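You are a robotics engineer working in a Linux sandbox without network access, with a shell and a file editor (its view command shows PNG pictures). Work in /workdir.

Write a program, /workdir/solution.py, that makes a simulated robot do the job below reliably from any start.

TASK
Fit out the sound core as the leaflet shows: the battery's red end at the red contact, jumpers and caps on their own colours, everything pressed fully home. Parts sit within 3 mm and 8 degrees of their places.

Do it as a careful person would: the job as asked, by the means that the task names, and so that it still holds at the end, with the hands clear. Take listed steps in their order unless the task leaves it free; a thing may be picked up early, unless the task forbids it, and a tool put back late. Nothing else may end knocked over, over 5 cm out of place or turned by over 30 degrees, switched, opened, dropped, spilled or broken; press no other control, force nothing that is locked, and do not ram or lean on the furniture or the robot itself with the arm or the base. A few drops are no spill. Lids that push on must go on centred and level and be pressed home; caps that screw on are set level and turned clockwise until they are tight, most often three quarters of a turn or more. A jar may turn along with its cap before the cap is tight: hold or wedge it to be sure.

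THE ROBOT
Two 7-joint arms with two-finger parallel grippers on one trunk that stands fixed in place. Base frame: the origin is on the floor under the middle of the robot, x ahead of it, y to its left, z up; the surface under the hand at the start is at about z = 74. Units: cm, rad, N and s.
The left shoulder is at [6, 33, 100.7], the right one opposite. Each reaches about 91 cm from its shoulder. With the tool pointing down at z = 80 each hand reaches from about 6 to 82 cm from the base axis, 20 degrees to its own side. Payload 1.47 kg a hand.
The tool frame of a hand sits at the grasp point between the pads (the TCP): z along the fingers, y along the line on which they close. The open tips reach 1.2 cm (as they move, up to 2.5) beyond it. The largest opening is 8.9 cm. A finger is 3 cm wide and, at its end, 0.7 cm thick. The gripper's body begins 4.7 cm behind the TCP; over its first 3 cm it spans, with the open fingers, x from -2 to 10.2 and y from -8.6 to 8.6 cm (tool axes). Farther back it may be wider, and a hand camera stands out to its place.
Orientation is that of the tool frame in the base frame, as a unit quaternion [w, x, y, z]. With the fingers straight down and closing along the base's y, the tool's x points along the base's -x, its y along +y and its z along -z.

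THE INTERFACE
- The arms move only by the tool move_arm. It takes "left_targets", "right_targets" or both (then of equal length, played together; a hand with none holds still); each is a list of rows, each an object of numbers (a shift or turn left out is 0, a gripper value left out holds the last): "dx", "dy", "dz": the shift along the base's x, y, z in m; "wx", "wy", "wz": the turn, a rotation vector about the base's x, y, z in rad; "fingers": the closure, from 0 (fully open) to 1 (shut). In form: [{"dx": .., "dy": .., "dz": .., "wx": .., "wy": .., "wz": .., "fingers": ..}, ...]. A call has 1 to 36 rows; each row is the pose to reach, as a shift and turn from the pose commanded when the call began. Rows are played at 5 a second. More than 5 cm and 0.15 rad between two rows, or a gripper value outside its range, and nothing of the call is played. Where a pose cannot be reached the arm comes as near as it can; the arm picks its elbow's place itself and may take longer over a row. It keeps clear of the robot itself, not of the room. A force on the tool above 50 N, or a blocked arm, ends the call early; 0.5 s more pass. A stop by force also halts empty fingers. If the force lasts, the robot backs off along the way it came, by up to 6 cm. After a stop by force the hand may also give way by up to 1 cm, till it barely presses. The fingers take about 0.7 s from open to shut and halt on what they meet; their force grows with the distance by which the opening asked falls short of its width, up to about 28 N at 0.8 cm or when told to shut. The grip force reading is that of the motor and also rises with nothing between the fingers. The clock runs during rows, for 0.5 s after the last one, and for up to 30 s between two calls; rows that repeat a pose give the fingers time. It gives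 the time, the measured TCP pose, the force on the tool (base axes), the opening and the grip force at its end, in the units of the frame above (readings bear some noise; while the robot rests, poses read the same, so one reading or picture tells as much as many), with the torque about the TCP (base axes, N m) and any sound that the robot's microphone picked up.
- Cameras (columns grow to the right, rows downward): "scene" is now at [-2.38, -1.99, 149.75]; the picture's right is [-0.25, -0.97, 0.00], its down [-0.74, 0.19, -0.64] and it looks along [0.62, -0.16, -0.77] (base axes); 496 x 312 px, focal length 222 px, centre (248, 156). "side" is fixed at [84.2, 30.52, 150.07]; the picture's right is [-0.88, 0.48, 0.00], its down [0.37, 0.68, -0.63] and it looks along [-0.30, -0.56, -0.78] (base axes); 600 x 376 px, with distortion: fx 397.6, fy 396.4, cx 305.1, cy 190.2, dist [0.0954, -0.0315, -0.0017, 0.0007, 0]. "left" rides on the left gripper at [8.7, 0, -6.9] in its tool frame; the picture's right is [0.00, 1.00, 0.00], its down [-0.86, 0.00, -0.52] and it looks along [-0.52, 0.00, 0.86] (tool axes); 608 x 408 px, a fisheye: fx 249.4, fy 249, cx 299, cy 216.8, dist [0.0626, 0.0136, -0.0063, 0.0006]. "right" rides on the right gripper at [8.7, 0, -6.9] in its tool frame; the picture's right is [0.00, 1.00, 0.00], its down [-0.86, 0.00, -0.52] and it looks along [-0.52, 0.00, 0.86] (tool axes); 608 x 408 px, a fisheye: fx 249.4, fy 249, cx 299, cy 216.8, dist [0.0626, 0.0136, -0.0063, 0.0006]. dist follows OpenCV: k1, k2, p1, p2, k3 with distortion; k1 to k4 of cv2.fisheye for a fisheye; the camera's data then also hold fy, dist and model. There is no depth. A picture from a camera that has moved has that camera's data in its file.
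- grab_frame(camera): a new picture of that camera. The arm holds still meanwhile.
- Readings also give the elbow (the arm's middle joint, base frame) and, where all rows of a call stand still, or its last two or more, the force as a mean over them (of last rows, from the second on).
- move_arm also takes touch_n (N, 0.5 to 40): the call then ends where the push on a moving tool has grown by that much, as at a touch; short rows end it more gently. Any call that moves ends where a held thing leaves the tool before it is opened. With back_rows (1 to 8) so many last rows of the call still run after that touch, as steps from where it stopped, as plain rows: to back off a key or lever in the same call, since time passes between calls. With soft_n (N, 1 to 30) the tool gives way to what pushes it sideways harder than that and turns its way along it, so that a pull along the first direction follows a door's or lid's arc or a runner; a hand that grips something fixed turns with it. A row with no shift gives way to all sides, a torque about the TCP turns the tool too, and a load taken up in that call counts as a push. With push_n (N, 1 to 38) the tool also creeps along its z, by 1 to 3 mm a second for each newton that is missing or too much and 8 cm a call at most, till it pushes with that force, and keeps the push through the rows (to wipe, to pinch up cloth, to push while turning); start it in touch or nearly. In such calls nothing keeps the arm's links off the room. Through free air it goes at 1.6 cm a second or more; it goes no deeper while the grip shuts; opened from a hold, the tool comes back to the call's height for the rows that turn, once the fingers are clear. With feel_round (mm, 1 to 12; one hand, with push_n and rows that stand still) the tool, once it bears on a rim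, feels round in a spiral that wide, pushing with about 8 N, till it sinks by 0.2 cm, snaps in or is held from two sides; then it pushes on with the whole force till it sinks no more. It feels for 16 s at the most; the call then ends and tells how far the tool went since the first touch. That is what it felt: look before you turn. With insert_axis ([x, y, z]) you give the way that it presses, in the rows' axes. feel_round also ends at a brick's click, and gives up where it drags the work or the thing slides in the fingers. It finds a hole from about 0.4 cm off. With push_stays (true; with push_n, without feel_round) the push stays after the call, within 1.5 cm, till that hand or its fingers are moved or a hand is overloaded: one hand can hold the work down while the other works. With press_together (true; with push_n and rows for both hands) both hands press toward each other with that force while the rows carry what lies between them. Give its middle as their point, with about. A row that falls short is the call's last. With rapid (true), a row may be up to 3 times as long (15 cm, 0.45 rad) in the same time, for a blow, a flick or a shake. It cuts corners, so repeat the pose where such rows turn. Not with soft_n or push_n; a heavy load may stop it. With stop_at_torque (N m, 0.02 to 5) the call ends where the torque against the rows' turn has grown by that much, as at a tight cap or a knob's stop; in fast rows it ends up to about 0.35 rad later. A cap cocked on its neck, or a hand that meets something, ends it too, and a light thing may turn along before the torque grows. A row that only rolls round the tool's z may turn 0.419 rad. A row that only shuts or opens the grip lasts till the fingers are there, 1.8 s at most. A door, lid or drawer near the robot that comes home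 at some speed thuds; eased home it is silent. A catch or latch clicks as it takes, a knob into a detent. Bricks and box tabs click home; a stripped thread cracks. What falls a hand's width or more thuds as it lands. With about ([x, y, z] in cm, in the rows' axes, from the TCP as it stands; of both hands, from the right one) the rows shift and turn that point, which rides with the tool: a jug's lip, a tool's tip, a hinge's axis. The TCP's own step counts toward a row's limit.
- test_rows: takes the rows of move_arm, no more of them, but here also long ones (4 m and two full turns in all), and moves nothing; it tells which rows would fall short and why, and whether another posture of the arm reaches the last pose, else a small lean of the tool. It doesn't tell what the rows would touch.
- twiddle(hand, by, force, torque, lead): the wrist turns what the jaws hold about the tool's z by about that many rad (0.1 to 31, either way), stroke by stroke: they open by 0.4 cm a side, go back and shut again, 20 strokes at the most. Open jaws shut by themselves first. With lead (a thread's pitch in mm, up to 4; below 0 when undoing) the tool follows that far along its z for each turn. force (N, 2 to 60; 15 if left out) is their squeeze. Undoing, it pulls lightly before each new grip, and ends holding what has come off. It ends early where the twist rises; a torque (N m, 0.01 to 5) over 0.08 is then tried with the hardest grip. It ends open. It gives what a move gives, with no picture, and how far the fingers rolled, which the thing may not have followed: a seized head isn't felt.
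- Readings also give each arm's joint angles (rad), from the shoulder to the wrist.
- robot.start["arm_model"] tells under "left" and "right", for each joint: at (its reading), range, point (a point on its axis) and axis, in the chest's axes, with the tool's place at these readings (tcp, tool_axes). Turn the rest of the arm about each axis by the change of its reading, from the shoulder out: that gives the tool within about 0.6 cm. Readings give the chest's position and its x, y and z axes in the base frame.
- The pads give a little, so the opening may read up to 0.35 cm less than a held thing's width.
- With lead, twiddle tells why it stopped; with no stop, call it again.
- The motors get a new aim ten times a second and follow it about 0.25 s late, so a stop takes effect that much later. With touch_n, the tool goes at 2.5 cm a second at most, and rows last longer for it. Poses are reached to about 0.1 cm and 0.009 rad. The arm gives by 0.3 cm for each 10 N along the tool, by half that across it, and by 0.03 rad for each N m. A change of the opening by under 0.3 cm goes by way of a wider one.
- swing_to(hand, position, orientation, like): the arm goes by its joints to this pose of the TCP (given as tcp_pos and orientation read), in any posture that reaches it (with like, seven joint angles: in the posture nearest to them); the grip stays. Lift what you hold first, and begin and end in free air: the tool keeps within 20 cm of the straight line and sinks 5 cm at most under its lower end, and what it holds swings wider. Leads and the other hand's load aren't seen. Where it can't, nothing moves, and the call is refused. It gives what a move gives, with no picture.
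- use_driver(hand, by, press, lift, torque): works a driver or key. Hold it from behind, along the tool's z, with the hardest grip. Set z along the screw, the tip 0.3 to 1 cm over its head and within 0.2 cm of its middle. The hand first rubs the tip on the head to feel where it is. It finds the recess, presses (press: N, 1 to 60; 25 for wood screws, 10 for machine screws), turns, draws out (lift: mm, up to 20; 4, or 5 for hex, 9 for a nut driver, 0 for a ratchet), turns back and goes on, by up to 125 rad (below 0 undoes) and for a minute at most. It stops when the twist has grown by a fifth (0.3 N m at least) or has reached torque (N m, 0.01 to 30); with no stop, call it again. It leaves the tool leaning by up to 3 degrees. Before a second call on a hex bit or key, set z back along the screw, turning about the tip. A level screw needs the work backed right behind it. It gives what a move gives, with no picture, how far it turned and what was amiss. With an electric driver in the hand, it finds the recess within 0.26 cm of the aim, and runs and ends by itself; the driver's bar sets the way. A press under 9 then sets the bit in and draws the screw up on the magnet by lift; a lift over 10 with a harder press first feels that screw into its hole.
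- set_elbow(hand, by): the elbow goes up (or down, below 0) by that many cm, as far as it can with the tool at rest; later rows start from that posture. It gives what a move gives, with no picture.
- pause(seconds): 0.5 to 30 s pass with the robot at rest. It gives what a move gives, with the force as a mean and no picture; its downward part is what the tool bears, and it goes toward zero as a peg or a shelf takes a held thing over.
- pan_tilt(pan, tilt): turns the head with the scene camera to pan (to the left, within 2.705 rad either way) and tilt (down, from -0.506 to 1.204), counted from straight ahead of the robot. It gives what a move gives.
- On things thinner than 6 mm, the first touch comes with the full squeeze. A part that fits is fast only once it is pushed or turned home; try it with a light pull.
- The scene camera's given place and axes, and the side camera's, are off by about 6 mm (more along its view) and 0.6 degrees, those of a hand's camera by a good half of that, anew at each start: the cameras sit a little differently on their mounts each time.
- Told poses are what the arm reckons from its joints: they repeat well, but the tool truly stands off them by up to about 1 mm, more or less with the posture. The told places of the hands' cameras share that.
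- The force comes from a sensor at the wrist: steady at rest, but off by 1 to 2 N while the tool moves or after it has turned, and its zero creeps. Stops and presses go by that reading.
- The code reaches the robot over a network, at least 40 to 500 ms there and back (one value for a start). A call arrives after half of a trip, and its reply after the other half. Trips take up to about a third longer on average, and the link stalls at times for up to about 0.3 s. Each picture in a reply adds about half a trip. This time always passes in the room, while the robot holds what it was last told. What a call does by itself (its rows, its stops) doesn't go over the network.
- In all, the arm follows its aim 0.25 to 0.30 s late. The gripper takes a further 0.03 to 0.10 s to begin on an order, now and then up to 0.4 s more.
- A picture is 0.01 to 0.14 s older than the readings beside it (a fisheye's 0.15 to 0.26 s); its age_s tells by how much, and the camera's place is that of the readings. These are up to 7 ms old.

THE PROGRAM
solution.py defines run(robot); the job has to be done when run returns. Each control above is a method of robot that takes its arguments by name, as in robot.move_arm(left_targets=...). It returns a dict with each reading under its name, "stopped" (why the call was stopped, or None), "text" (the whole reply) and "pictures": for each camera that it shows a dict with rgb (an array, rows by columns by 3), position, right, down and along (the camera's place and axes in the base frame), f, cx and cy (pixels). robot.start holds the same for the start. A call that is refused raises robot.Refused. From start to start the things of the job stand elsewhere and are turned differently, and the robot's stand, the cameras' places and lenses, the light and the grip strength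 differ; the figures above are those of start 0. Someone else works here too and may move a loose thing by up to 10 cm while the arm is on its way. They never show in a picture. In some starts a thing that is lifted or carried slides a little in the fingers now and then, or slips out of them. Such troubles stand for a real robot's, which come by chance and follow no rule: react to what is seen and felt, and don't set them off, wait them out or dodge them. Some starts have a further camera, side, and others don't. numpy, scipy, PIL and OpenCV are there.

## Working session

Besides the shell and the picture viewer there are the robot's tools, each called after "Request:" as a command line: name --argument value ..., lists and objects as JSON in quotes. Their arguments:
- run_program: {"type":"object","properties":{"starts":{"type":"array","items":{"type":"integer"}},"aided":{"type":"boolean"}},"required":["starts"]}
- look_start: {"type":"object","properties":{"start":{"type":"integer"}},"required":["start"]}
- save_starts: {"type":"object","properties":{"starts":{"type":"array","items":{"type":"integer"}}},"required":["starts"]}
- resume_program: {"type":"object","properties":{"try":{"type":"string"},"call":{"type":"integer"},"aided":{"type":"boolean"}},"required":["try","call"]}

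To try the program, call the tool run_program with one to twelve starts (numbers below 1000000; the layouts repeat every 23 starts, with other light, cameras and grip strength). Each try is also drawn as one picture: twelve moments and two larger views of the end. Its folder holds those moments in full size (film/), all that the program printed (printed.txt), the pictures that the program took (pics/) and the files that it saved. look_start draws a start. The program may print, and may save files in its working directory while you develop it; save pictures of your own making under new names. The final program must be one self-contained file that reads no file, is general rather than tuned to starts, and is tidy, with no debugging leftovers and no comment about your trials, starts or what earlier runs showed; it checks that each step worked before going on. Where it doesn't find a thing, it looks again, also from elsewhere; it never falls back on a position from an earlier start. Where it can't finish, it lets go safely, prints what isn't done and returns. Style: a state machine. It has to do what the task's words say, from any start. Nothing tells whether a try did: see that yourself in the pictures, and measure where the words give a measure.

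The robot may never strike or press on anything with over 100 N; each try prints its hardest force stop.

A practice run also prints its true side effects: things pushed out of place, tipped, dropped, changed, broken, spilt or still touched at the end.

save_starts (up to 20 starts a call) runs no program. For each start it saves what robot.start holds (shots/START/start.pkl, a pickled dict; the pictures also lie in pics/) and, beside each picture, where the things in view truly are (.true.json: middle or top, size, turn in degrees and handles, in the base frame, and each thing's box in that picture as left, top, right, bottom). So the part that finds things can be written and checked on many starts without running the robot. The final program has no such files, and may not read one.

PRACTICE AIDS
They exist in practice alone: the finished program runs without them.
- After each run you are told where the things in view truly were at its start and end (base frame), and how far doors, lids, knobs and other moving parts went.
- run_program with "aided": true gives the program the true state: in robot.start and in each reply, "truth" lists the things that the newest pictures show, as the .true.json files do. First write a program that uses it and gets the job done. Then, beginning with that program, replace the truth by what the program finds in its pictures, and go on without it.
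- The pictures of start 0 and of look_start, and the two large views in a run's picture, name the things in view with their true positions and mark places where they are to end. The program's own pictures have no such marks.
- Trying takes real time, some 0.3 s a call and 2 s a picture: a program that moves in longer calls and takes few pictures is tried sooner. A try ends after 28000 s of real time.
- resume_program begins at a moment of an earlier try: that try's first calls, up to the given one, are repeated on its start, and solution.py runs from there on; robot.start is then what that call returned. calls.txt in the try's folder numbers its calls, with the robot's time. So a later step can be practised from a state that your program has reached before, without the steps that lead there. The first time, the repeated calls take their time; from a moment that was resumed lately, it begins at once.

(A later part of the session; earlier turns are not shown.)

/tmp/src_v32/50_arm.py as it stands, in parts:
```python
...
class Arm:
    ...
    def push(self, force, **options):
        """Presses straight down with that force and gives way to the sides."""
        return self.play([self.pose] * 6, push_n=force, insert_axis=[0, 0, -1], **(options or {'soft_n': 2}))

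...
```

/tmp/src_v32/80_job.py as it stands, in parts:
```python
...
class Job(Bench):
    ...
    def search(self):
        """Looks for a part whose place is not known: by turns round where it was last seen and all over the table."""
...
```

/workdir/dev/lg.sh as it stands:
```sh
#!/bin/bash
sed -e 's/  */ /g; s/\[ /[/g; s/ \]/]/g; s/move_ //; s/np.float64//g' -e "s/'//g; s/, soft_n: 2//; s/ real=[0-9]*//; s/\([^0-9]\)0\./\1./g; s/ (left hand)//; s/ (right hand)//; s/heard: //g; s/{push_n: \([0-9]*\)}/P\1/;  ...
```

Request:
run_program --starts '[69,70,71,72,73,74,75,76,77,78,79,83]'

```text
start 69: the program ran to its end; ended at 670 s after 334 calls; force stops 0; side effects: none; picture: runs/036_start69/film.png
truly, at the start (base frame, cm): speaker middle [75.2, -5.6, 75.3], turned 176.0 degrees; lens block middle [46.7, -36.6, 75.3], turned 171.0 degrees; copper light module middle [46.9, -14.6, 75.2], turned 40.0 degrees; purple crystal middle [67.4, -32.9, 76.4], turned 143.0 degrees; crystal cage middle [46.1, -51.0, 75.9], turned -4.0 degrees; green battery middle [61.4, 13.0, 76.0], turned 36.0 degrees; battery clip middle [47.2, -3.1, 75.1], turned 143.0 degrees; battery clip middle [47.4, 10.2, 74.5], turned -112.0 degrees; sound card middle [51.1, -22.2, 76.0], turned 131.0 degrees; red jumper middle [66.6, 3.9, 76.1], turned -84.0 degrees; white jumper middle [65.8, 1.1, 76.1], turned -95.0 degrees; cutoff pin middle [69.7, -42.4, 76.1], turned -91.0 degrees; switch block middle [47.4, -43.0, 75.8], turned 50.0 degrees; orange button cap middle [42.8, -32.6, 74.6], turned 133.0 degrees; blue button cap middle [63.0, -34.2, 75.7], turned -140.0 degrees; core spine middle [60.8, -15.2, 76.2], turned -90.0 degrees
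truly, at the end (base frame, cm): speaker middle [60.8, -1.4, 77.0], turned 90.0 degrees; lens block middle [61.0, -29.4, 77.0], turned -90.0 degrees; copper light module middle [60.9, -27.1, 76.9], turned 90.0 degrees; purple crystal middle [60.9, -23.8, 77.0], turned -148.0 degrees; crystal cage middle [60.9, -23.8, 77.7], turned 90.0 degrees; green battery middle [60.8, -6.0, 76.6], turned -89.0 degrees; battery clip middle [60.8, -4.1, 76.8], turned 90.0 degrees; battery clip middle [60.8, -7.9, 76.8], turned -90.0 degrees; sound card middle [60.9, -12.6, 76.7], turned -90.0 degrees; red jumper middle [60.8, -11.2, 78.0], turned -89.0 degrees; white jumper middle [60.9, -14.0, 78.0], turned -90.0 degrees; cutoff pin middle [60.9, -16.4, 77.0], turned 122.0 degrees; switch block middle [60.9, -19.8, 76.9], turned -90.0 degrees; orange button cap middle [60.9, -18.7, 77.9], turned 119.0 degrees; blue button cap middle [60.9, -20.9, 77.9], turned -49.0 degrees

start 70: the program ran to its end; ended at 1043 s after 496 calls; force stops 0; side effects: none; picture: runs/036_start70/film.png
truly, at the start (base frame, cm): speaker middle [62.0, 26.3, 75.3], turned -175.0 degrees; lens block middle [53.0, -27.1, 76.4], turned -141.0 degrees; copper light module middle [67.2, -47.0, 75.2], turned 149.0 degrees; purple crystal middle [74.4, -30.6, 75.3], turned -129.0 degrees; crystal cage middle [66.7, -34.1, 77.0], turned -134.0 degrees; green battery middle [61.1, 14.5, 76.0], turned -151.0 degrees; battery clip middle [70.3, -1.4, 76.2], turned 167.0 degrees; battery clip middle [74.3, 26.0, 75.4], turned 142.0 degrees; sound card middle [48.2, -15.5, 75.9], turned -20.0 degrees; red jumper middle [76.0, 9.5, 74.6], turned -21.0 degrees; white jumper middle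 [68.1, 8.5, 76.1], turned 104.0 degrees; cutoff pin middle [54.7, -2.1, 76.1], turned 96.0 degrees; switch block middle [45.8, -44.0, 75.1], turned 15.0 degrees; orange button cap middle [46.8, -33.7, 74.6], turned 24.0 degrees; blue button cap middle [57.9, -42.4, 75.7], turned -109.0 degrees; core spine middle [60.8, -10.2, 76.2], turned -90.0 degrees
truly, at the end (base frame, cm): speaker middle [60.8, 3.6, 77.0], turned -90.0 degrees; lens block middle [60.9, -24.4, 77.0], turned -90.0 degrees; copper light module middle [60.9, -22.1, 76.9], turned -90.0 degrees; purple crystal middle [60.9, -18.8, 77.0], turned 27.0 degrees; crystal cage middle [60.9, -18.8, 77.7], turned -29.0 degrees; green battery middle [60.8, -1.0, 76.6], turned -90.0 degrees; battery clip middle [60.8, 0.9, 76.8], turned -89.0 degrees; battery clip middle [60.8, -2.9, 76.8], turned -90.0 degrees; sound card middle [60.9, -7.6, 76.7], turned -90.0 degrees; red jumper middle [60.9, -6.2, 78.0], turned 90.0 degrees; white jumper middle [60.9, -9.0, 78.0], turned 90.0 degrees; cutoff pin middle [60.9, -11.4, 77.2], turned -4.0 degrees; switch block middle [60.9, -14.8, 76.9], turned -90.0 degrees; orange button cap middle [60.9, -13.7, 77.9], turned 115.0 degrees; blue button cap middle [60.9, -15.9, 77.9], turned -2.0 degrees
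Mishap: the left hand did not get to its goal (stopped in row 10 (left hand): the held thing left the tool).
Mishap: the right hand did not get to its goal (stopped in row 5 (right hand): the held thing left the tool).
Mishap: the right hand did not get to its goal (stopped in row 10 (right hand): the held thing left the tool).

start 71: the program ran to its end; ended at 720 s after 341 calls; force stops 0; side effects: none; picture: runs/036_start71/film.png
truly, at the start (base frame, cm): speaker middle [57.0, 23.3, 76.4], turned 4.0 degrees; lens block middle [66.5, -40.4, 75.3], turned 82.0 degrees; copper light module middle [65.6, -4.6, 76.3], turned -141.0 degrees; purple crystal middle [50.3, -6.3, 76.4], turned 176.0 degrees; crystal cage middle [56.9, -30.5, 77.0], turned 148.0 degrees; green battery middle [50.1, 14.9, 76.0], turned 82.0 degrees; battery clip middle [45.2, 5.0, 75.1], turned 49.0 degrees; battery clip middle [67.5, 23.7, 76.2], turned -14.0 degrees; sound card middle [52.6, -23.3, 76.0], turned -178.0 degrees; red jumper middle [69.4, 5.1, 76.1], turned 117.0 degrees; white jumper middle [74.7, 0.8, 75.0], turned -176.0 degrees; cutoff pin middle [61.8, 20.8, 76.1], turned -70.0 degrees; switch block middle [73.7, 11.0, 75.9], turned -60.0 degrees; orange button cap middle [66.1, -24.5, 75.7], turned 58.0 degrees; blue button cap middle [64.1, -30.0, 75.7], turned -51.0 degrees; core spine middle [60.8, -5.2, 76.2], turned -90.0 degrees
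truly, at the end (base frame, cm): speaker middle [60.7, 8.5, 77.0], turned -90.0 degrees; lens block middle [61.0, -19.4, 77.0], turned 90.0 degrees; copper light module middle [61.0, -17.2, 76.9], turned -90.0 degrees; purple crystal middle [61.0, -13.8, 77.0], turned -149.0 degrees; crystal cage middle [60.9, -13.9, 77.7], turned -149.0 degrees; green battery middle [60.8, 3.9, 76.6], turned -90.0 degrees; battery clip middle [60.8, 2.0, 76.8], turned 91.0 degrees; battery clip middle [60.8, 5.8, 76.8], turned -91.0 degrees; sound card middle [60.8, -2.7, 76.7], turned -89.0 degrees; red jumper middle [60.8, -1.3, 78.0], turned 90.0 degrees; white jumper middle [60.8, -4.1, 78.0], turned 90.0 degrees; cutoff pin middle [60.9, -6.5, 77.1], turned 139.0 degrees; switch block middle [60.9, -9.9, 76.9], turned -89.0 degrees; orange button cap middle [60.9, -8.8, 77.9], turned 135.0 degrees; blue button cap middle [60.9, -11.0, 77.9], turned 37.0 degrees
Mishap: the fingers did not get hold of the switch block.

start 72: the program ran to its end; ended at 1211 s after 557 calls; force stops 0; side effects: none; picture: runs/036_start72/film.png
truly, at the start (base frame, cm): speaker middle [50.2, 43.3, 76.4], turned 34.0 degrees; lens block middle [45.7, -14.8, 75.3], turned -19.0 degrees; copper light module middle [46.5, -0.5, 75.0], turned 170.0 degrees; purple crystal middle [57.4, -28.8, 75.3], turned 4.0 degrees; crystal cage middle [54.0, -22.0, 77.0], turned -38.0 degrees; green battery middle [44.9, 37.5, 74.9], turned -166.0 degrees; battery clip middle [75.3, 32.6, 75.1], turned -10.0 degrees; battery clip middle [47.1, 2.1, 75.4], turned 117.0 degrees; sound card middle [74.1, 38.9, 75.7], turned 19.0 degrees; red jumper middle [60.5, 36.3, 76.1],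 turned -14.0 degrees; white jumper middle [60.5, 32.4, 76.1], turned 155.0 degrees; cutoff pin middle [65.8, -20.7, 76.1], turned 25.0 degrees; switch block middle [62.8, -25.7, 75.8], turned -90.0 degrees; orange button cap middle [56.4, -8.5, 75.7], turned -164.0 degrees; blue button cap middle [40.2, -18.1, 74.6], turned 53.0 degrees; core spine middle [60.8, 9.8, 76.2], turned -90.0 degrees
truly, at the end (base frame, cm): speaker middle [60.9, 23.6, 77.0], turned -90.0 degrees; lens block middle [60.9, -4.4, 77.0], turned -90.0 degrees; copper light module middle [60.9, -2.1, 76.9], turned -90.0 degrees; purple crystal middle [60.9, 1.2, 77.0], turned 91.0 degrees; crystal cage middle [60.9, 1.2, 77.7], turned 30.0 degrees; green battery middle [60.9, 19.0, 76.6], turned -90.0 degrees; battery clip middle [60.9, 17.1, 76.8], turned -90.0 degrees; battery clip middle [60.9, 20.9, 76.8], turned -90.0 degrees; sound card middle [60.9, 12.4, 76.7], turned -89.0 degrees; red jumper middle [60.9, 13.8, 78.0], turned -91.0 degrees; white jumper middle [60.9, 11.0, 78.0], turned 90.0 degrees; cutoff pin middle [60.9, 8.6, 77.0], turned 99.0 degrees; switch block middle [60.9, 5.2, 76.9], turned -90.0 degrees; orange button cap middle [60.9, 6.3, 77.9], turned -104.0 degrees; blue button cap middle [60.9, 4.1, 77.9], turned 21.0 degrees
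Mishap: the left hand did not get to its goal (stopped in row 11 (left hand): the held thing left the tool).
Mishap: the left hand did not get to its goal (stopped in row 10 (left hand): the held thing left the tool).
Mishap: the left hand did not get to its goal (stopped in row 1 (left hand): the held thing left the tool).
Mishap: the right hand did not get to its goal (stopped in row 1 (right hand): the held thing left the tool).
Mishap: the right hand did not get to its goal (stopped in row 1 (right hand): the held thing left the tool).

start 73: the program ran to its end; ended at 795 s after 372 calls; force stops 0; side effects: none; picture: runs/036_start73/film.png
truly, at the start (base frame, cm): speaker middle [52.4, 5.7, 76.4], turned -72.0 degrees; lens block middle [66.9, -37.7, 75.3], turned -172.0 degrees; copper light module middle [50.1, -27.9, 76.3], turned -104.0 degrees; purple crystal middle [62.8, -26.5, 76.4], turned -15.0 degrees; crystal cage middle [45.2, -20.8, 75.4], turned -88.0 degrees; green battery middle [48.5, 9.6, 75.9], turned -174.0 degrees; battery clip middle [72.5, 37.9, 75.1], turned 95.0 degrees; battery clip middle [54.6, 33.2, 76.2], turned 112.0 degrees; sound card middle [75.0, 17.1, 75.4], turned 110.0 degrees; red jumper middle [72.7, 10.6, 76.1], turned -20.0 degrees; white jumper middle [74.8, 8.0, 74.6], turned 55.0 degrees; cutoff pin middle [53.7, -15.6, 76.1], turned 171.0 degrees; switch block middle [74.7, -1.6, 75.6], turned -70.0 degrees; orange button cap middle [55.7, -24.5, 75.7], turned 61.0 degrees; blue button cap middle [65.9, -32.6, 75.7], turned 110.0 degrees; core spine middle [60.8, -0.2, 76.2], turned -90.0 degrees
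truly, at the end (base frame, cm): speaker middle [60.9, 13.6, 77.0], turned -90.0 degrees; lens block middle [60.9, -14.3, 77.0], turned -89.0 degrees; copper light module middle [60.9, -12.1, 76.9], turned -90.0 degrees; purple crystal middle [60.9, -8.7, 77.0], turned 89.0 degrees; crystal cage middle [60.9, -8.8, 77.7], turned 92.0 degrees; green battery middle [60.9, 9.0, 76.6], turned -89.0 degrees; battery clip middle [60.9, 7.1, 76.8], turned 90.0 degrees; battery clip middle [60.8, 10.9, 76.8], turned 90.0 degrees; sound card middle [60.9, 2.4, 76.7], turned -90.0 degrees; red jumper middle [60.9, 3.8, 78.0], turned -89.0 degrees; white jumper middle [60.9, 1.0, 78.0], turned 90.0 degrees; cutoff pin middle [60.9, -1.4, 77.0], turned 171.0 degrees; switch block middle [60.9, -4.8, 76.9], turned -90.0 degrees; orange button cap middle [60.9, -3.7, 77.9], turned 137.0 degrees; blue button cap middle [60.9, -5.9, 77.9], turned -159.0 degrees

start 74: the program ran to its end; ended at 760 s after 362 calls; force stops 0; side effects: none; picture: runs/036_start74/film.png
truly, at the start (base frame, cm): speaker middle [69.6, 12.4, 76.4], turned 158.0 degrees; lens block middle [50.9, -30.6, 75.3], turned 54.0 degrees; copper light module middle [49.0, -43.5, 75.2], turned -100.0 degrees; purple crystal middle [53.9, -20.5, 76.4], turned 52.0 degrees; crystal cage middle [67.0, -37.6, 77.0], turned 7.0 degrees; green battery middle [64.3, 4.7, 76.0], turned 125.0 degrees; battery clip middle [73.4, 23.3, 75.1], turned 82.0 degrees; battery clip middle [50.4, -8.0, 75.1], turned -26.0 degrees; sound card middle [77.3, -16.2, 76.0], turned 12.0 degrees; red jumper middle [69.8, 22.0, 74.6], turned -91.0 degrees; white jumper middle [70.5, 0.0, 76.1], turned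 -167.0 degrees; cutoff pin middle [77.1, 2.9, 76.1], turned 153.0 degrees; switch block middle [55.8, -4.2, 76.2], turned -72.0 degrees; orange button cap middle [55.9, -36.9, 75.7], turned 59.0 degrees; blue button cap middle [61.5, -38.7, 75.7], turned 155.0 degrees; core spine middle [65.8, -15.2, 76.2], turned -90.0 degrees
truly, at the end (base frame, cm): speaker middle [65.9, -1.4, 77.0], turned 90.0 degrees; lens block middle [65.9, -29.2, 77.0], turned 90.0 degrees; copper light module middle [65.9, -27.0, 76.9], turned 90.0 degrees; purple crystal middle [65.9, -23.7, 77.0], turned 150.0 degrees; crystal cage middle [65.8, -23.7, 77.7], turned 90.0 degrees; green battery middle [65.8, -5.9, 76.6], turned -89.0 degrees; battery clip middle [65.8, -4.0, 76.8], turned 90.0 degrees; battery clip middle [65.8, -7.8, 76.8], turned 90.0 degrees; sound card middle [65.8, -12.5, 76.7], turned -90.0 degrees; red jumper middle [65.8, -11.1, 78.0], turned 90.0 degrees; white jumper middle [65.8, -13.9, 78.0], turned -90.0 degrees; cutoff pin middle [65.8, -16.3, 77.0], turned 7.0 degrees; switch block middle [65.8, -19.7, 76.9], turned -90.0 degrees; orange button cap middle [65.8, -18.6, 77.9], turned 151.0 degrees; blue button cap middle [65.8, -20.8, 77.9], turned -116.0 degrees
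Mishap: the left hand did not get to its goal (stopped in row 11 (left hand): the held thing left the tool).

start 75: the program ran to its end; ended at 732 s after 347 calls; force stops 0; side effects: none; picture: runs/036_start75/film.png
truly, at the start (base frame, cm): speaker middle [52.3, 2.0, 76.4], turned 76.0 degrees; lens block middle [49.6, -27.5, 76.4], turned -92.0 degrees; copper light module middle [71.3, -53.7, 75.2], turned 98.0 degrees; purple crystal middle [56.2, -14.2, 76.4], turned 6.0 degrees; crystal cage middle [75.9, -41.4, 75.4], turned 90.0 degrees; green battery middle [53.6, 14.5, 76.0], turned 178.0 degrees; battery clip middle [52.6, -10.6, 76.2], turned -107.0 degrees; battery clip middle [64.4, 15.5, 76.2], turned -54.0 degrees; sound card middle [46.5, 4.5, 74.9], turned 84.0 degrees; red jumper middle [67.2, 5.1, 76.1], turned 135.0 degrees; white jumper middle [74.2, -1.3, 75.0], turned -13.0 degrees; cutoff pin middle [53.9, -38.4, 76.1], turned -60.0 degrees; switch block middle [74.9, -45.0, 75.1], turned -60.0 degrees; orange button cap middle [49.8, -40.6, 75.7], turned 40.0 degrees; blue button cap middle [62.9, -47.1, 75.7], turned -157.0 degrees; core spine middle [60.8, -15.2, 76.2], turned -90.0 degrees
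truly, at the end (base frame, cm): speaker middle [60.8, -1.4, 77.0], turned 91.0 degrees; lens block middle [60.9, -29.3, 77.0], turned -91.0 degrees; copper light module middle [60.9, -27.1, 76.9], turned -90.0 degrees; purple crystal middle [60.9, -23.8, 77.0], turned 91.0 degrees; crystal cage middle [60.9, -23.8, 77.7], turned -29.0 degrees; green battery middle [60.8, -6.0, 76.6], turned -89.0 degrees; battery clip middle [60.8, -4.1, 76.8], turned -90.0 degrees; battery clip middle [60.8, -7.9, 76.8], turned -90.0 degrees; sound card middle [60.9, -12.6, 76.7], turned -90.0 degrees; red jumper middle [60.9, -11.2, 78.0], turned 90.0 degrees; white jumper middle [60.9, -14.0, 78.0], turned -90.0 degrees; cutoff pin middle [60.9, -16.4, 77.0], turned 122.0 degrees; switch block middle [60.9, -19.8, 76.9], turned -90.0 degrees; orange button cap middle [60.9, -18.7, 77.9], turned 146.0 degrees; blue button cap middle [60.9, -20.9, 77.9], turned -53.0 degrees

start 76: the program ran to its end; ended at 900 s after 466 calls; force stops 0; side effects: none; picture: runs/036_start76/film.png
truly, at the start (base frame, cm): speaker middle [65.9, 27.6, 75.3], turned 104.0 degrees; lens block middle [54.3, -48.5, 75.3], turned -168.0 degrees; copper light module middle [60.6, -46.7, 75.2], turned -175.0 degrees; purple crystal middle [65.0, -27.2, 76.4], turned 43.0 degrees; crystal cage middle [73.5, -45.8, 75.9], turned -157.0 degrees; green battery middle [46.8, 8.8, 74.9], turned 75.0 degrees; battery clip middle [68.8, 16.0, 76.2], turned 70.0 degrees; battery clip middle [63.8, 8.5, 76.2], turned -141.0 degrees; sound card middle [61.0, -36.2, 76.0], turned 0.0 degrees; red jumper middle [70.4, 4.7, 76.1], turned 77.0 degrees; white jumper middle [72.4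, -6.6, 76.1], turned -148.0 degrees; cutoff pin middle [75.1, -30.3, 75.0], turned 148.0 degrees; switch block middle [45.3, -2.7, 75.1], turned 120.0 degrees; orange button cap middle [56.8, -29.1, 75.7], turned -80.0 degrees; blue button cap middle [48.9, -39.2, 75.7], turned -11.0 degrees
truly, at the end (base frame, cm): speaker middle [60.9, 3.6, 77.0], turned 91.0 degrees; lens block middle [60.9, -24.3, 77.0], turned -90.0 degrees; copper light module middle [60.9, -22.1, 76.9], turned -90.0 degrees; purple crystal middle [60.9, -18.7, 77.0], turned 149.0 degrees; crystal cage middle [60.9, -18.8, 77.7], turned -90.0 degrees; green battery middle [60.9, -1.0, 76.6], turned -90.0 degrees; battery clip middle [60.9, -2.9, 76.8], turned -90.0 degrees; battery clip middle [60.8, 0.9, 76.8], turned 90.0 degrees; sound card middle [60.9, -7.6, 76.7], turned -90.0 degrees; red jumper middle [60.9, -6.2, 78.0], turned 90.0 degrees; white jumper middle [60.9, -9.0, 78.0], turned -90.0 degrees; cutoff pin middle [60.9, -11.4, 77.1], turned 12.0 degrees; switch block middle [60.9, -14.8, 76.9], turned -90.0 degrees; orange button cap middle [60.9, -13.7, 77.9], turned 11.0 degrees; blue button cap middle [60.9, -15.9, 77.9], turned 92.0 degrees

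start 77: the program ran to its end; ended at 670 s after 335 calls; force stops 0; side effects: none; picture: runs/036_start77/film.png
truly, at the start (base frame, cm): speaker middle [65.6, 24.1, 75.3], turned 100.0 degrees; lens block middle [55.4, -34.1, 76.4], turned 91.0 degrees; copper light module middle [72.1, -22.7, 76.3], turned -170.0 degrees; purple crystal middle [61.7, -32.5, 76.4], turned 2.0 degrees; crystal cage middle [72.6, -45.6, 77.0], turned -93.0 degrees; green battery middle [45.5, 10.4, 74.9], turned -147.0 degrees; battery clip middle [50.3, -1.6, 76.2], turned -19.0 degrees; battery clip middle [60.3, 11.1, 76.2], turned 136.0 degrees; sound card middle [66.8, -12.3, 76.0], turned -104.0 degrees; red jumper middle [68.7, 8.3, 76.1], turned 169.0 degrees; white jumper middle [68.3, -5.4, 76.1], turned -74.0 degrees; cutoff pin middle [71.8, 7.4, 76.1], turned 122.0 degrees; switch block middle [74.1, 2.4, 75.8], turned -137.0 degrees; orange button cap middle [51.1, -33.3, 75.7], turned -9.0 degrees; blue button cap middle [45.6, -42.1, 74.6], turned 150.0 degrees; folded green t-shirt middle [45.9, 80.5, 77.1], turned -89.0 degrees
truly, at the end (base frame, cm): speaker middle [60.8, -1.4, 77.0], turned 90.0 degrees; lens block middle [60.9, -29.3, 77.0], turned -90.0 degrees; copper light module middle [60.9, -27.1, 76.9], turned -90.0 degrees; purple crystal middle [60.9, -23.8, 77.0], turned -26.0 degrees; crystal cage middle [60.9, -23.8, 77.7], turned -29.0 degrees; green battery middle [60.8, -6.0, 76.6], turned -90.0 degrees; battery clip middle [60.8, -4.1, 76.8], turned -90.0 degrees; battery clip middle [60.8, -7.9, 76.8], turned 90.0 degrees; sound card middle [60.9, -12.6, 76.7], turned -90.0 degrees; red jumper middle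 [60.8, -11.2, 78.0], turned 90.0 degrees; white jumper middle [60.9, -14.0, 78.0], turned -90.0 degrees; cutoff pin middle [60.9, -16.4, 77.0], turned 15.0 degrees; switch block middle [60.9, -19.8, 76.9], turned -90.0 degrees; orange button cap middle [60.9, -18.7, 77.9], turned 81.0 degrees; blue button cap middle [60.9, -20.9, 77.9], turned -126.0 degrees

start 78: the program ran to its end; ended at 740 s after 383 calls; force stops 0; side effects: none; picture: runs/036_start78/film.png
truly, at the start (base frame, cm): speaker middle [44.4, 24.6, 75.3], turned 51.0 degrees; lens block middle [46.1, -38.1, 75.3], turned 82.0 degrees; copper light module middle [75.3, -9.2, 75.2], turned 108.0 degrees; purple crystal middle [54.9, 4.8, 76.4], turned 155.0 degrees; crystal cage middle [49.5, -6.4, 77.0], turned 167.0 degrees; green battery middle [64.0, 24.3, 76.0], turned -12.0 degrees; battery clip middle [76.1, 27.5, 75.1], turned 42.0 degrees; battery clip middle [51.2, 11.5, 76.2], turned 100.0 degrees; sound card middle [59.1, 31.1, 75.2], turned -5.0 degrees; red jumper middle [67.5, 9.0, 76.1], turned -109.0 degrees; white jumper middle [66.6, -1.5, 76.1], turned 84.0 degrees; cutoff pin middle [65.6, 13.4, 76.1], turned -176.0 degrees; switch block middle [49.1, 2.6, 76.2], turned -37.0 degrees; orange button cap middle [55.9, -30.7, 75.7], turned 87.0 degrees; blue button cap middle [76.3, -35.7, 74.6], turned -2.0 degrees; core spine middle [60.8, -5.2, 76.2], turned -90.0 degrees
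truly, at the end (base frame, cm): speaker middle [60.8, 8.6, 77.0], turned -89.0 degrees; lens block middle [61.0, -19.3, 77.0], turned -90.0 degrees; copper light module middle [60.9, -17.0, 76.9], turned 90.0 degrees; purple crystal middle [60.9, -13.7, 77.0], turned -150.0 degrees; crystal cage middle [60.9, -13.8, 77.7], turned -150.0 degrees; green battery middle [60.8, 4.0, 76.7], turned -89.0 degrees; battery clip middle [60.8, 2.1, 76.8], turned -90.0 degrees; battery clip middle [60.8, 5.9, 76.8], turned 90.0 degrees; sound card middle [60.9, -2.6, 76.7], turned -90.0 degrees; red jumper middle [60.8, -1.2, 78.0], turned -89.0 degrees; white jumper middle [60.9, -4.0, 78.0], turned 90.0 degrees; cutoff pin middle [60.9, -6.4, 77.1], turned 51.0 degrees; switch block middle [60.9, -9.8, 76.9], turned -90.0 degrees; orange button cap middle [60.9, -8.7, 77.9], turned -179.0 degrees; blue button cap middle [60.9, -10.9, 77.9], turned 87.0 degrees
Mishap: the right hand did not get to its goal (stopped in row 13 (right hand): the held thing left the tool).

start 79: the program ran to its end; ended at 621 s after 337 calls; force stops 0; side effects: none; picture: runs/036_start79/film.png
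truly, at the start (base frame, cm): speaker middle [65.3, 32.0, 76.4], turned -136.0 degrees; lens block middle [62.6, -18.4, 76.4], turned -134.0 degrees; copper light module middle [54.1, 8.0, 76.3], turned 151.0 degrees; purple crystal middle [50.9, -39.1, 75.3], turned 151.0 degrees; crystal cage middle [59.1, -23.0, 77.0], turned 80.0 degrees; green battery middle [54.3, 19.6, 76.0], turned 71.0 degrees; battery clip middle [69.7, 6.1, 76.2], turned -41.0 degrees; battery clip middle [47.6, 26.2, 75.4], turned -47.0 degrees; sound card middle [71.2, 23.9, 76.0], turned -161.0 degrees; red jumper middle [73.9, 32.4, 75.0], turned -96.0 degrees; white jumper middle [64.6, 15.5, 76.1], turned 17.0 degrees; cutoff pin middle [71.9, 1.1, 76.1], turned -137.0 degrees; switch block middle [70.6, -38.5, 75.1], turned 134.0 degrees; orange button cap middle [53.4, -10.1, 75.7], turned 41.0 degrees; blue button cap middle [54.9, -27.1, 75.7], turned -24.0 degrees; core spine middle [60.8, -0.2, 76.2], turned -90.0 degrees
truly, at the end (base frame, cm): speaker middle [60.9, 13.5, 77.0], turned 90.0 degrees; lens block middle [60.9, -14.3, 77.0], turned -90.0 degrees; copper light module middle [60.9, -12.1, 76.9], turned -90.0 degrees; purple crystal middle [60.9, -8.8, 77.0], turned -89.0 degrees; crystal cage middle [60.9, -8.8, 77.7], turned 150.0 degrees; green battery middle [60.9, 9.0, 76.7], turned -90.0 degrees; battery clip middle [60.9, 7.1, 76.8], turned -90.0 degrees; battery clip middle [60.9, 10.9, 76.8], turned 90.0 degrees; sound card middle [60.9, 2.4, 76.7], turned -90.0 degrees; red jumper middle [60.9, 3.8, 78.0], turned -90.0 degrees; white jumper middle [60.9, 1.0, 78.0], turned -90.0 degrees; cutoff pin middle [60.9, -1.4, 77.1], turned 177.0 degrees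; switch block middle [60.9, -4.8, 76.9], turned -90.0 degrees; orange button cap middle [60.9, -3.7, 77.9], turned -5.0 degrees; blue button cap middle [60.9, -5.9, 77.9], turned 52.0 degrees

start 83: the program ran to its end; ended at 769 s after 393 calls; force stops 0; side effects: none; picture: runs/036_start83/film.png
truly, at the start (base frame, cm): speaker middle [50.7, 19.9, 76.4], turned -109.0 degrees; lens block middle [54.8, -21.8, 76.4], turned 53.0 degrees; copper light module middle [74.9, -18.6, 75.2], turned -113.0 degrees; purple crystal middle [71.1, -43.9, 76.4], turned 0.0 degrees; crystal cage middle [75.6, -35.7, 75.9], turned 28.0 degrees; green battery middle [69.8, 27.6, 74.9], turned -54.0 degrees; battery clip middle [75.0, 19.1, 75.3], turned -54.0 degrees; battery clip middle [77.5, 16.4, 75.1], turned 33.0 degrees; sound card middle [47.2, 5.9, 75.5], turned 103.0 degrees; red jumper middle [75.7, 8.8, 75.0], turned 114.0 degrees; white jumper middle [76.2, 2.9, 74.8], turned -85.0 degrees; cutoff pin middle [52.7, -32.9, 76.1], turned -177.0 degrees; switch block middle [55.3, -0.6, 76.2], turned -57.0 degrees; orange button cap middle [49.8, -26.8, 75.7], turned 33.0 degrees; blue button cap middle [65.1, -37.9, 75.7], turned 67.0 degrees; core spine middle [60.8, -10.2, 76.2], turned -90.0 degrees
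truly, at the end (base frame, cm): speaker middle [60.9, 3.6, 77.0], turned -90.0 degrees; lens block middle [60.9, -24.3, 77.0], turned 90.0 degrees; copper light module middle [60.9, -22.1, 76.9], turned 90.0 degrees; purple crystal middle [60.9, -18.8, 77.0], turned 89.0 degrees; crystal cage middle [60.9, -18.8, 77.7], turned 150.0 degrees; green battery middle [60.8, -1.0, 76.6], turned -89.0 degrees; battery clip middle [60.8, 0.9, 76.8], turned -90.0 degrees; battery clip middle [60.8, -2.9, 76.8], turned -91.0 degrees; sound card middle [60.9, -7.6, 76.7], turned -90.0 degrees; red jumper middle [60.9, -6.2, 78.0], turned 90.0 degrees; white jumper middle [60.9, -9.0, 78.0], turned -90.0 degrees; cutoff pin middle [60.9, -11.4, 77.0], turned -13.0 degrees; switch block middle [60.9, -14.8, 76.9], turned -90.0 degrees; orange button cap middle [60.9, -13.7, 77.9], turned 110.0 degrees; blue button cap middle [60.9, -15.9, 77.9], turned 158.0 degrees
```

View /workdir/runs/036_start70/film.png

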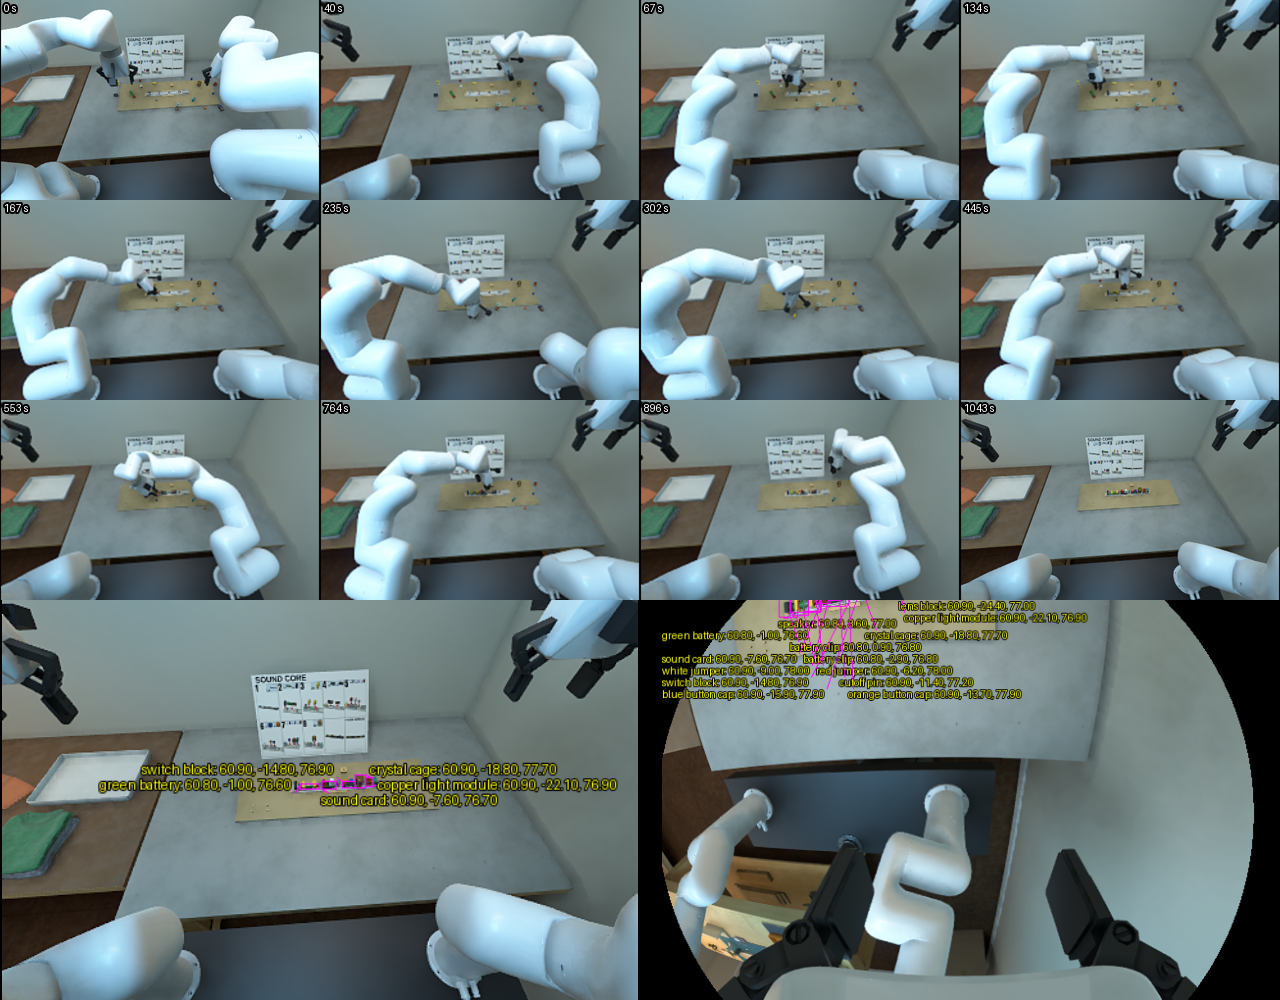

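```bash
cd /workdir/runs; ls 036_start70 036_start70/film; cat 036_start70/printed.txt; cat ../dev/snd2.py; head -3 036_start70/calls.txt
```

```text
036_start70:
calls.txt
film
film.png
pics
printed.txt
solution.py

036_start70/film:
00_0s.png
01_40s.png
02_67s.png
03_134s.png
04_167s.png
05_235s.png
06_302s.png
07_445s.png
08_553s.png
09_764s.png
10_896s.png
11_1043s.png
Mishap: the left hand did not get to its goal (stopped in row 10 (left hand): the held thing left the tool).
Mishap: the right hand did not get to its goal (stopped in row 5 (right hand): the held thing left the tool).
Mishap: the right hand did not get to its goal (stopped in row 10 (right hand): the held thing left the tool).
import sys,re
for f in sys.argv[1:]:
    out=[];st='';pt='';bal=0
    for l in open(f+'/log.txt'):
        m=re.match(r'(\w+) \[(.*?)\] #',l)
        if m: st,pt=m[1],m[2][:6].strip()
        h=re.search('heard: (.*)',l)
        if h:
            z=re.search(r'rel \[\s*(\S+)\s+(\S+)\s+([^\]\s]+)',l); f_=re.search(r"(push|touch)_n': (\d+)",l); n=re.search(r'#(\d+)',l)[1]
            tag=(f_[1][0].upper()+f_[2]) if f_ else 'G'; bal+=h[1].count('snap')-h[1].count('pop')
            out.append(f"{pt}{'' if st=='insert' else '/'+st[:4]+'#'+n}:{tag}@{float(z[3]) if z else 9:.2f}={h[1].replace('snap','S').replace(', ','+')}".replace('0.','.'))
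    print(f[4:],bal,' '.join(out))
1 4.1 s swing_to
2 8.0 s swing_to
3 12.1 s move_arm
```

```bash
cd /workdir/runs; for d in 03[0-4]_start* 02[7-9]_start*; do [ -f $d/log.txt ] && { echo -n "$d: "; awk '/^insert \[cutoff pin/{f=1;next} /^[a-z]/{f=0} f' $d/log.txt | sed -E "s/ +#[0-9]+ move_ //; s/'soft_n': 2//; s/F \[ *[^ ]+ +[^ ]+ +([^] ]+) *\]/F\1/; s/o [0-9.]+ rel \[ *[^ ]+ +[^ ]+ +([^] ]+) *\] [0-9.]+d/h\1/; s/[{}',]//g; s/touch_n: /t/; s/push_n: /p/; s/heard: //; s/STOP.*//" | tail -n +2 | tr '\n' '|' ; grep -A3 '^check \[cutoff pin' $d/log.txt | grep seated | head -1 | cut -c8-40; }; done 2>/dev/null | cut -c1-220; sed -n '/def push/,/^$/p' ../src/50_arm.py; grep -n -i -B1 -A6 "pin" ../src/25_models.py | head -60
```

```text
030_start25: 032_start57: t3 F0.2 h0.69 TOUCH|p5  F5.1 h0.55 |p7  F6.1 h0.5 |p9  F5.7 h0.16  snap|p9  F8.4 h0.06 | F-0.2 h0.06 | seated q0.29 h0.17
034_start60: t3 F0.4 h0.64 TOUCH|p5  F4.1 h0.56 |p7  F7.1 h0.43 |p9  F6.1 h0.02  snap| F-0.2 h0.01 | seated q0.21 h0.15
034_start62: t3 F-0.8 h0.72 TOUCH|p5  F3.6 h0.53 |p7  F6.1 h0.48 |p9  F5.7 h0.1  snap| F-0.1 h0.09 | seated q0.26 h0.11
027_start5: 028_start23: t3 F-0.2 h0.67 TOUCH|p5  F4.2 h0.55 |p7  F6.3 h0.48 |p9  F5.8 h0.16  snap| F-0.1 h0.15 | seated q0.31 h0.21
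028_start26: t3 F0.1 h0.63 TOUCH|p5  F2.8 h0.52 |p7  F6.6 h0.44 |p9  F5.3 h0.1  snap| F-0.3 h0.1 | seated q0.43 h0.18
028_start27: t3 F-0.1 h0.58 TOUCH|p5  F3.5 h0.44 |p7  F6.3 h0.38 |p9  F6.6 h-0.01  snap| F0.3 h-0.02 | seated q0.29 h-0.04
028_start30: t3 F0.2 h0.63 TOUCH|p5  F4.5 h0.53 |p7  F5.8 h0.43 |p9  F5.9 h0.09  snap| F0.1 h0.08 | seated q0.31 h0.15
028_start31: t3 F0.2 h0.65 TOUCH|p5  F3.1 h0.53 |p7  F6.2 h0.46 |p9  F5.9 h0.12  snap| F-0.1 h0.1 | seated q0.29 h0.12
028_start33: t3 F0.5 h0.66 TOUCH|p5  F4.5 h0.53 |p7  F6.6 h0.42 |p9  F5.7 h0.09  snap| F0.2 h0.09 | seated q0.35 h0.25
028_start34: t3 F-0.4 h0.81 TOUCH|p5  F4.3 h0.46 |p5  F5. h0.4 |p7  F5.8 h0.33 |p9  F6.4 h-0.05  snap| F-0.1 h-0.06 | seated q0.25 h0.08
028_start35: t3 F0.2 h0.6 TOUCH|p5  F4.6 h0.49 |p7  F6.3 h0.39 |p9  F5.8 h0.06  snap| F-0.2 h0.05 | seated q0.29 h0.14
028_start36: t3 F0.9 h0.65 TOUCH|p5  F4.6 h0.52 |p7  F5.7 h0.44 |p9  F6. h0.19 |p11  F10. h0.  snap| F-0.1 h0.01 | seated q0.20 h0.14
028_start38: t3 F0.4 h0.64 TOUCH|p5  F5.4 h0.52 |p7  F5.7 h0.47 |p9  F5.8 h0.11  snap| F0. h0.09 | seated q0.27 h0.22
028_start41: t3 F0.4 h0.67 TOUCH|p5  F4.4 h0.51 |p7  F6.7 h0.37 |p9  F5.9 h0.13 |p11  F9.5 h-0.05  snap| F0.1 h-0.05 | seated q0.30 h0.11
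028_start45: t3 F0.6 h0.69 TOUCH|p5  F4.2 h0.52 |p7  F6.4 h0.48 |p9  F6. h0.24 |p11  F12.2 h0.04  snap| F0.6 h0.05 | seated q0.27 h0.10
029_start24: t3 F0. h0.72 TOUCH|p5  F3.2 h0.59 |p7  F6.6 h0.52 |p9  F6. h0.17  snap| F-0.1 h0.15 | seated q0.27 h0.11
029_start25: t3 F-0.6 h0.61 TOUCH|p5  F3.8 h0.47 |p7  F7.4 h0.39 |p9  F6.2 h0.19 |p11  F11.5 h-0.04  snap| F0.4 h-0.04 | seated q0.33 h0.07
029_start28: t3 F0.7 h0.54 TOUCH|p5  F4.5 h0.42 |p7  F5.7 h0.34 |p9  F6. h-0.03  snap| F-0.1 h-0.03 | seated q0.27 h0.34
029_start29: t3 F0.1 h0.64 TOUCH|p5  F5.2 h0.51 |p7  F7.1 h0.43 |p9  F6. h0.18 |p11  F9.5 h0.  snap| F0.1 h0. | seated q0.35 h0.12
029_start32: t3 F-0.2 h0.59 TOUCH|p5  F4.3 h0.48 |p7  F6.7 h0.42 |p9  F5.7 h0.04  snap| F-0.1 h0.04 | seated q0.27 h0.19
029_start37: t3 F0.1 h0.59 TOUCH|p5  F4.3 h0.47 |p7  F6.7 h0.39 |p9  F5.9 h0.13 |p11  F10.3 h-0.07  snap| F0.1 h-0.07 | seated q0.24 h0.11
029_start39: t3 F0.4 h0.67 TOUCH|p5  F4.8 h0.55 |p7  F7.2 h0.44 |p9  F8.3 h0.38 |p11  F10.4 h0.  snap| F0.3 h0. | seated q0.29 h0.08
029_start40: t3 F-1.1 h0.55 TOUCH|p5  F4.5 h0.46 |p7  F5.7 h0.39 |p9  F6.5 h-0.04  snap| F-0.1 h-0.04 | seated q0.26 h0.11
029_start42: t3 F0.1 h0.61 TOUCH|p5  F5. h0.48 |p7  F5.9 h0.43 |p9  F5.8 h-0.02  snap| F0.1 h-0.03 | seated q0.32 h0.10
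029_start43: t3 F0.2 h0.57 TOUCH|p5  F5.3 h0.5 |p7  F6.6 h0.45 |p9  F6.1 h0.12  snap| F0.1 h0.11 | seated q0.32 h0.18
029_start57: t3 F-0.3 h0.7 TOUCH|p5  F4.5 h0.57 |p7  F6.1 h0.47 |p9  F6.3 h0.16  snap| F0.3 h0.12 | seated q0.25 h0.21
029_start61: t3 F0.9 h0.72 TOUCH|p5  F4.5 h0.68 |p7  F5.7 h0.51 |p9  F6.1 h0.17  snap| F0.6 h0.17 | seated q0.38 h0.19
    def push(self, force, **options):
        """Presses straight down with that force and gives way to the sides."""
        return self.play([self.pose] * 6, push_n=force, insert_axis=[0, 0, -1], **(options or {'soft_n': 2}))

5-BOARD = np.array([33.97, 11.96, 1.1])  # half length, half width, thickness
6:FLOOR = 0.6  # the top of the spine's plate, on which its pockets stand
7-LEAFLET, LEAN = (21, 18.2), 0.5  # the leaflet's half width and the y of its foot; how far back it leans as it rises
8-WALLS, FRONT = (58, 38), 31  # how far the work area reaches to each side of the board's middle, behind it and before it
9-
10-
11-def faces(radii, paint, length, height):
12-    """Rings of paint on both end faces of a block."""
--
24-
25:def spine_solids():
26:    """The bare spine: its plate, the pockets, the battery's cradle and the sockets of the pin and the crystal."""
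27-    solids = [box(30.15, 3.6, 0, FLOOR, 'grey', rounding=0.2)]
28-    for length, width, x, high in ((1.2, 2.6, -13.77, 1.49), (4.8, 2.4, -2.59, 1.09), (4.0, 2.2, 4.6, 1.19),
29-                                   (2.0, 2.4, 11.9, 1.49), (1.1, 2.6, 14.14, 1.49)):
30-        solids.append(pocket(length + 0.04, width + 0.04, FLOOR, high, 0.33, 0.13, 'grey', x))
31-    cradle = [post(1.86, 0, 3.28, 0.31, 2.28, 0.15, paint, yaw) for paint, yaw in (('red', -90), ('black', 90))]
32-    cradle += [post(length, side * x, 0.92, 0.43, 1.69, 0.13, 'grey', yaw)
--
52-    stem = [(0.78, 1.56), (0.76, 1.56), (0.29, 1.56), (0.29, 2.32), (0, 2.32)]
53:    pin = [(0, 0), (0.18, 0), (0.26, 0.08), (0.26, 0.9), (0.7, 0.9), (0.7, 2.0), (0.6, 2.1), (0, 2.1)]
54-    return {
55-        'speaker': [box(1.2, 2.6, 0, 2.6, 'black', rounding=0.2)]
56-        + faces((1.16, 1.14, 0.42, 0), ['black', 'cone', 'bronze'], 1.24, 2.6),
57-        'battery': [lathe([(0, -3.24), (0.9, -3.24), (0.9, 1.98), (0.9, 3.24), (0, 3.24)],
58-                          ['green', 'green', 'red', 'red']).moved(shift(z=0.9) @ turn(Y, 90))],
59-        'clip': [box(0.99, 2.72, 1.85, 2.24, 'yellow', rounding=0.05)]
--
67-        'white jumper': jumper('white'),
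68:        'cutoff pin': [lathe(pin, 'steel')],
69-        'orange cap': cap('orange'),
70-        'blue cap': cap('blue'),
71-        'crystal': [lathe([(0, 0), (0.7, 0), (0.7, 1.8), (0, 2.58)], 'purple', sides=6).moved(turn(Z, 30))],
72-        'light module': [box(2.0, 2.39, 0, 2.39, 'copper', rounding=0.08)]
73-        + faces((0.54, 0.52, 0), ['copper', 'lamp'], 2.04, 2.39),
74-        'lens': [box(1.1, 2.58, 0, 2.58, 'teal', rounding=0.17)]
--
90-KNUCKLE = Shape([frame([(0, 0, -9), (1.3, 3.6, -9), (1.3, 1.1, -3.3), (0, 0, -3.3)], 'black', (0, 1.3))], 9., 9.)
91:SPINE = Shape(spine_solids(), 0.15, 0.25)
92-PLATE = Shape([box(2 * BOARD[0], 2 * BOARD[1], -BOARD[2], 0, 'tan')], 0.5, 5.)
93:# What is fixed to the board: a block, the stops round the spine, and four pegs.
94-FITTINGS = Shape([box(2.32, 2.32, 0, 1.08, 'wood', (4, 7.5))]
95-                 + [box(0.97, 2.86, 0, 0.44, 'wood', (x, 0)) for x in (15.64, -15.64)]
96-                 + [box(7.96, 0.97, 0, 0.44, 'wood', (0, y)) for y in (2.36, -2.36)]
97-                 + [box(0.46, 0.46, 0, 0.65, 'wood', (x, y)) for x in (-23.48, -28.52) for y in (-6.38, -8.62)])
```

```bash
cd /workdir/runs; cat > /tmp/sn.py <<'E'
import re,glob,collections,numpy as np
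D=collections.defaultdict(list)
for f in glob.glob('02[89]_*/log.txt')+glob.glob('03[0-4]_*/log.txt'):
    st=pt=''
    for l in open(f):
        m=re.match(r'(\w+) \[(.*?)\] #',l)
        if m: st,pt=m[1],m[2]
        if st=='insert' and 'snap' in l:
            z=re.search(r'rel \[\s*(\S+)\s+(\S+)\s+([^\]\s]+)',l); k=re.search(r"(push|touch)_n': (\d+)",l); F=re.search(r'F \[\s*(\S+)\s+(\S+)\s+([^\]\s]+)',l)
            if k and z: D[pt].append((k[1][0]+k[2],float(F[3]),float(z[3]),'pop' in l))
for p,v in D.items():
    print(p)
    for key in sorted({x[0] for x in v}):
        w=[x for x in v if x[0]==key]; print('   ',key,len(w),'F %.1f..%.1f'%(min(x[1] for x in w),max(x[1] for x in w)),'h %.2f..%.2f'%(min(x[2] for x in w),max(x[2] for x in w)),'pops',sum(x[3] for x in w))
E
python /tmp/sn.py; sed -n '/def read/,/^$/p' ../src/50_arm.py
```

```text
battery
    p11 7 F 7.1..8.0 h -0.02..0.11 pops 0
    p13 19 F 10.5..13.2 h -0.15..0.09 pops 0
clip
    p5 8 F 4.2..5.8 h -0.10..0.01 pops 0
    t3 44 F -1.4..1.9 h -0.03..0.13 pops 0
sound card
    p5 7 F 4.1..5.9 h -0.08..0.08 pops 0
    t3 19 F -1.2..0.7 h 0.01..0.17 pops 0
switch block
    p5 16 F 3.0..6.3 h -0.13..-0.03 pops 0
    t3 11 F -1.2..0.4 h -0.08..0.08 pops 0
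red jumper
    p5 1 F 5.1..5.1 h 0.01..0.01 pops 0
    t3 25 F -1.5..2.7 h -0.02..0.10 pops 0
white jumper
    p5 1 F 4.8..4.8 h -0.10..-0.10 pops 0
    t3 25 F -1.7..2.6 h 0.00..0.21 pops 0
cutoff pin
    p11 7 F 9.5..12.2 h -0.07..0.04 pops 0
    p9 20 F 5.3..6.6 h -0.05..0.17 pops 0
orange cap
    p11 19 F 9.4..11.9 h -0.02..0.10 pops 9
    p9 7 F 5.7..8.7 h -0.01..0.10 pops 3
blue cap
    p11 21 F 9.9..11.6 h -0.06..0.09 pops 7
    p9 5 F 7.2..8.8 h -0.03..0.07 pops 0
cage
    p5 11 F 3.3..5.5 h -0.13..0.05 pops 0
    p8 2 F 0.2..1.0 h -0.11..0.08 pops 0
    t3 11 F -1.8..-0.2 h -0.05..0.06 pops 0
    def read(self, reply):
        self.reply = self.listen(reply)
        quaternion, at, self.joints, self.opening = (np.array(reply[f'{self.hand}_{name}'], float)
                                                     for name in ('orientation', 'tcp_pos', 'joint angles', 'opening'))
        self.told = pose(Rotation.from_quat(np.roll(quaternion, -1)).as_matrix(), at)
        self.pose = self.told @ self.offset
        return reply
```

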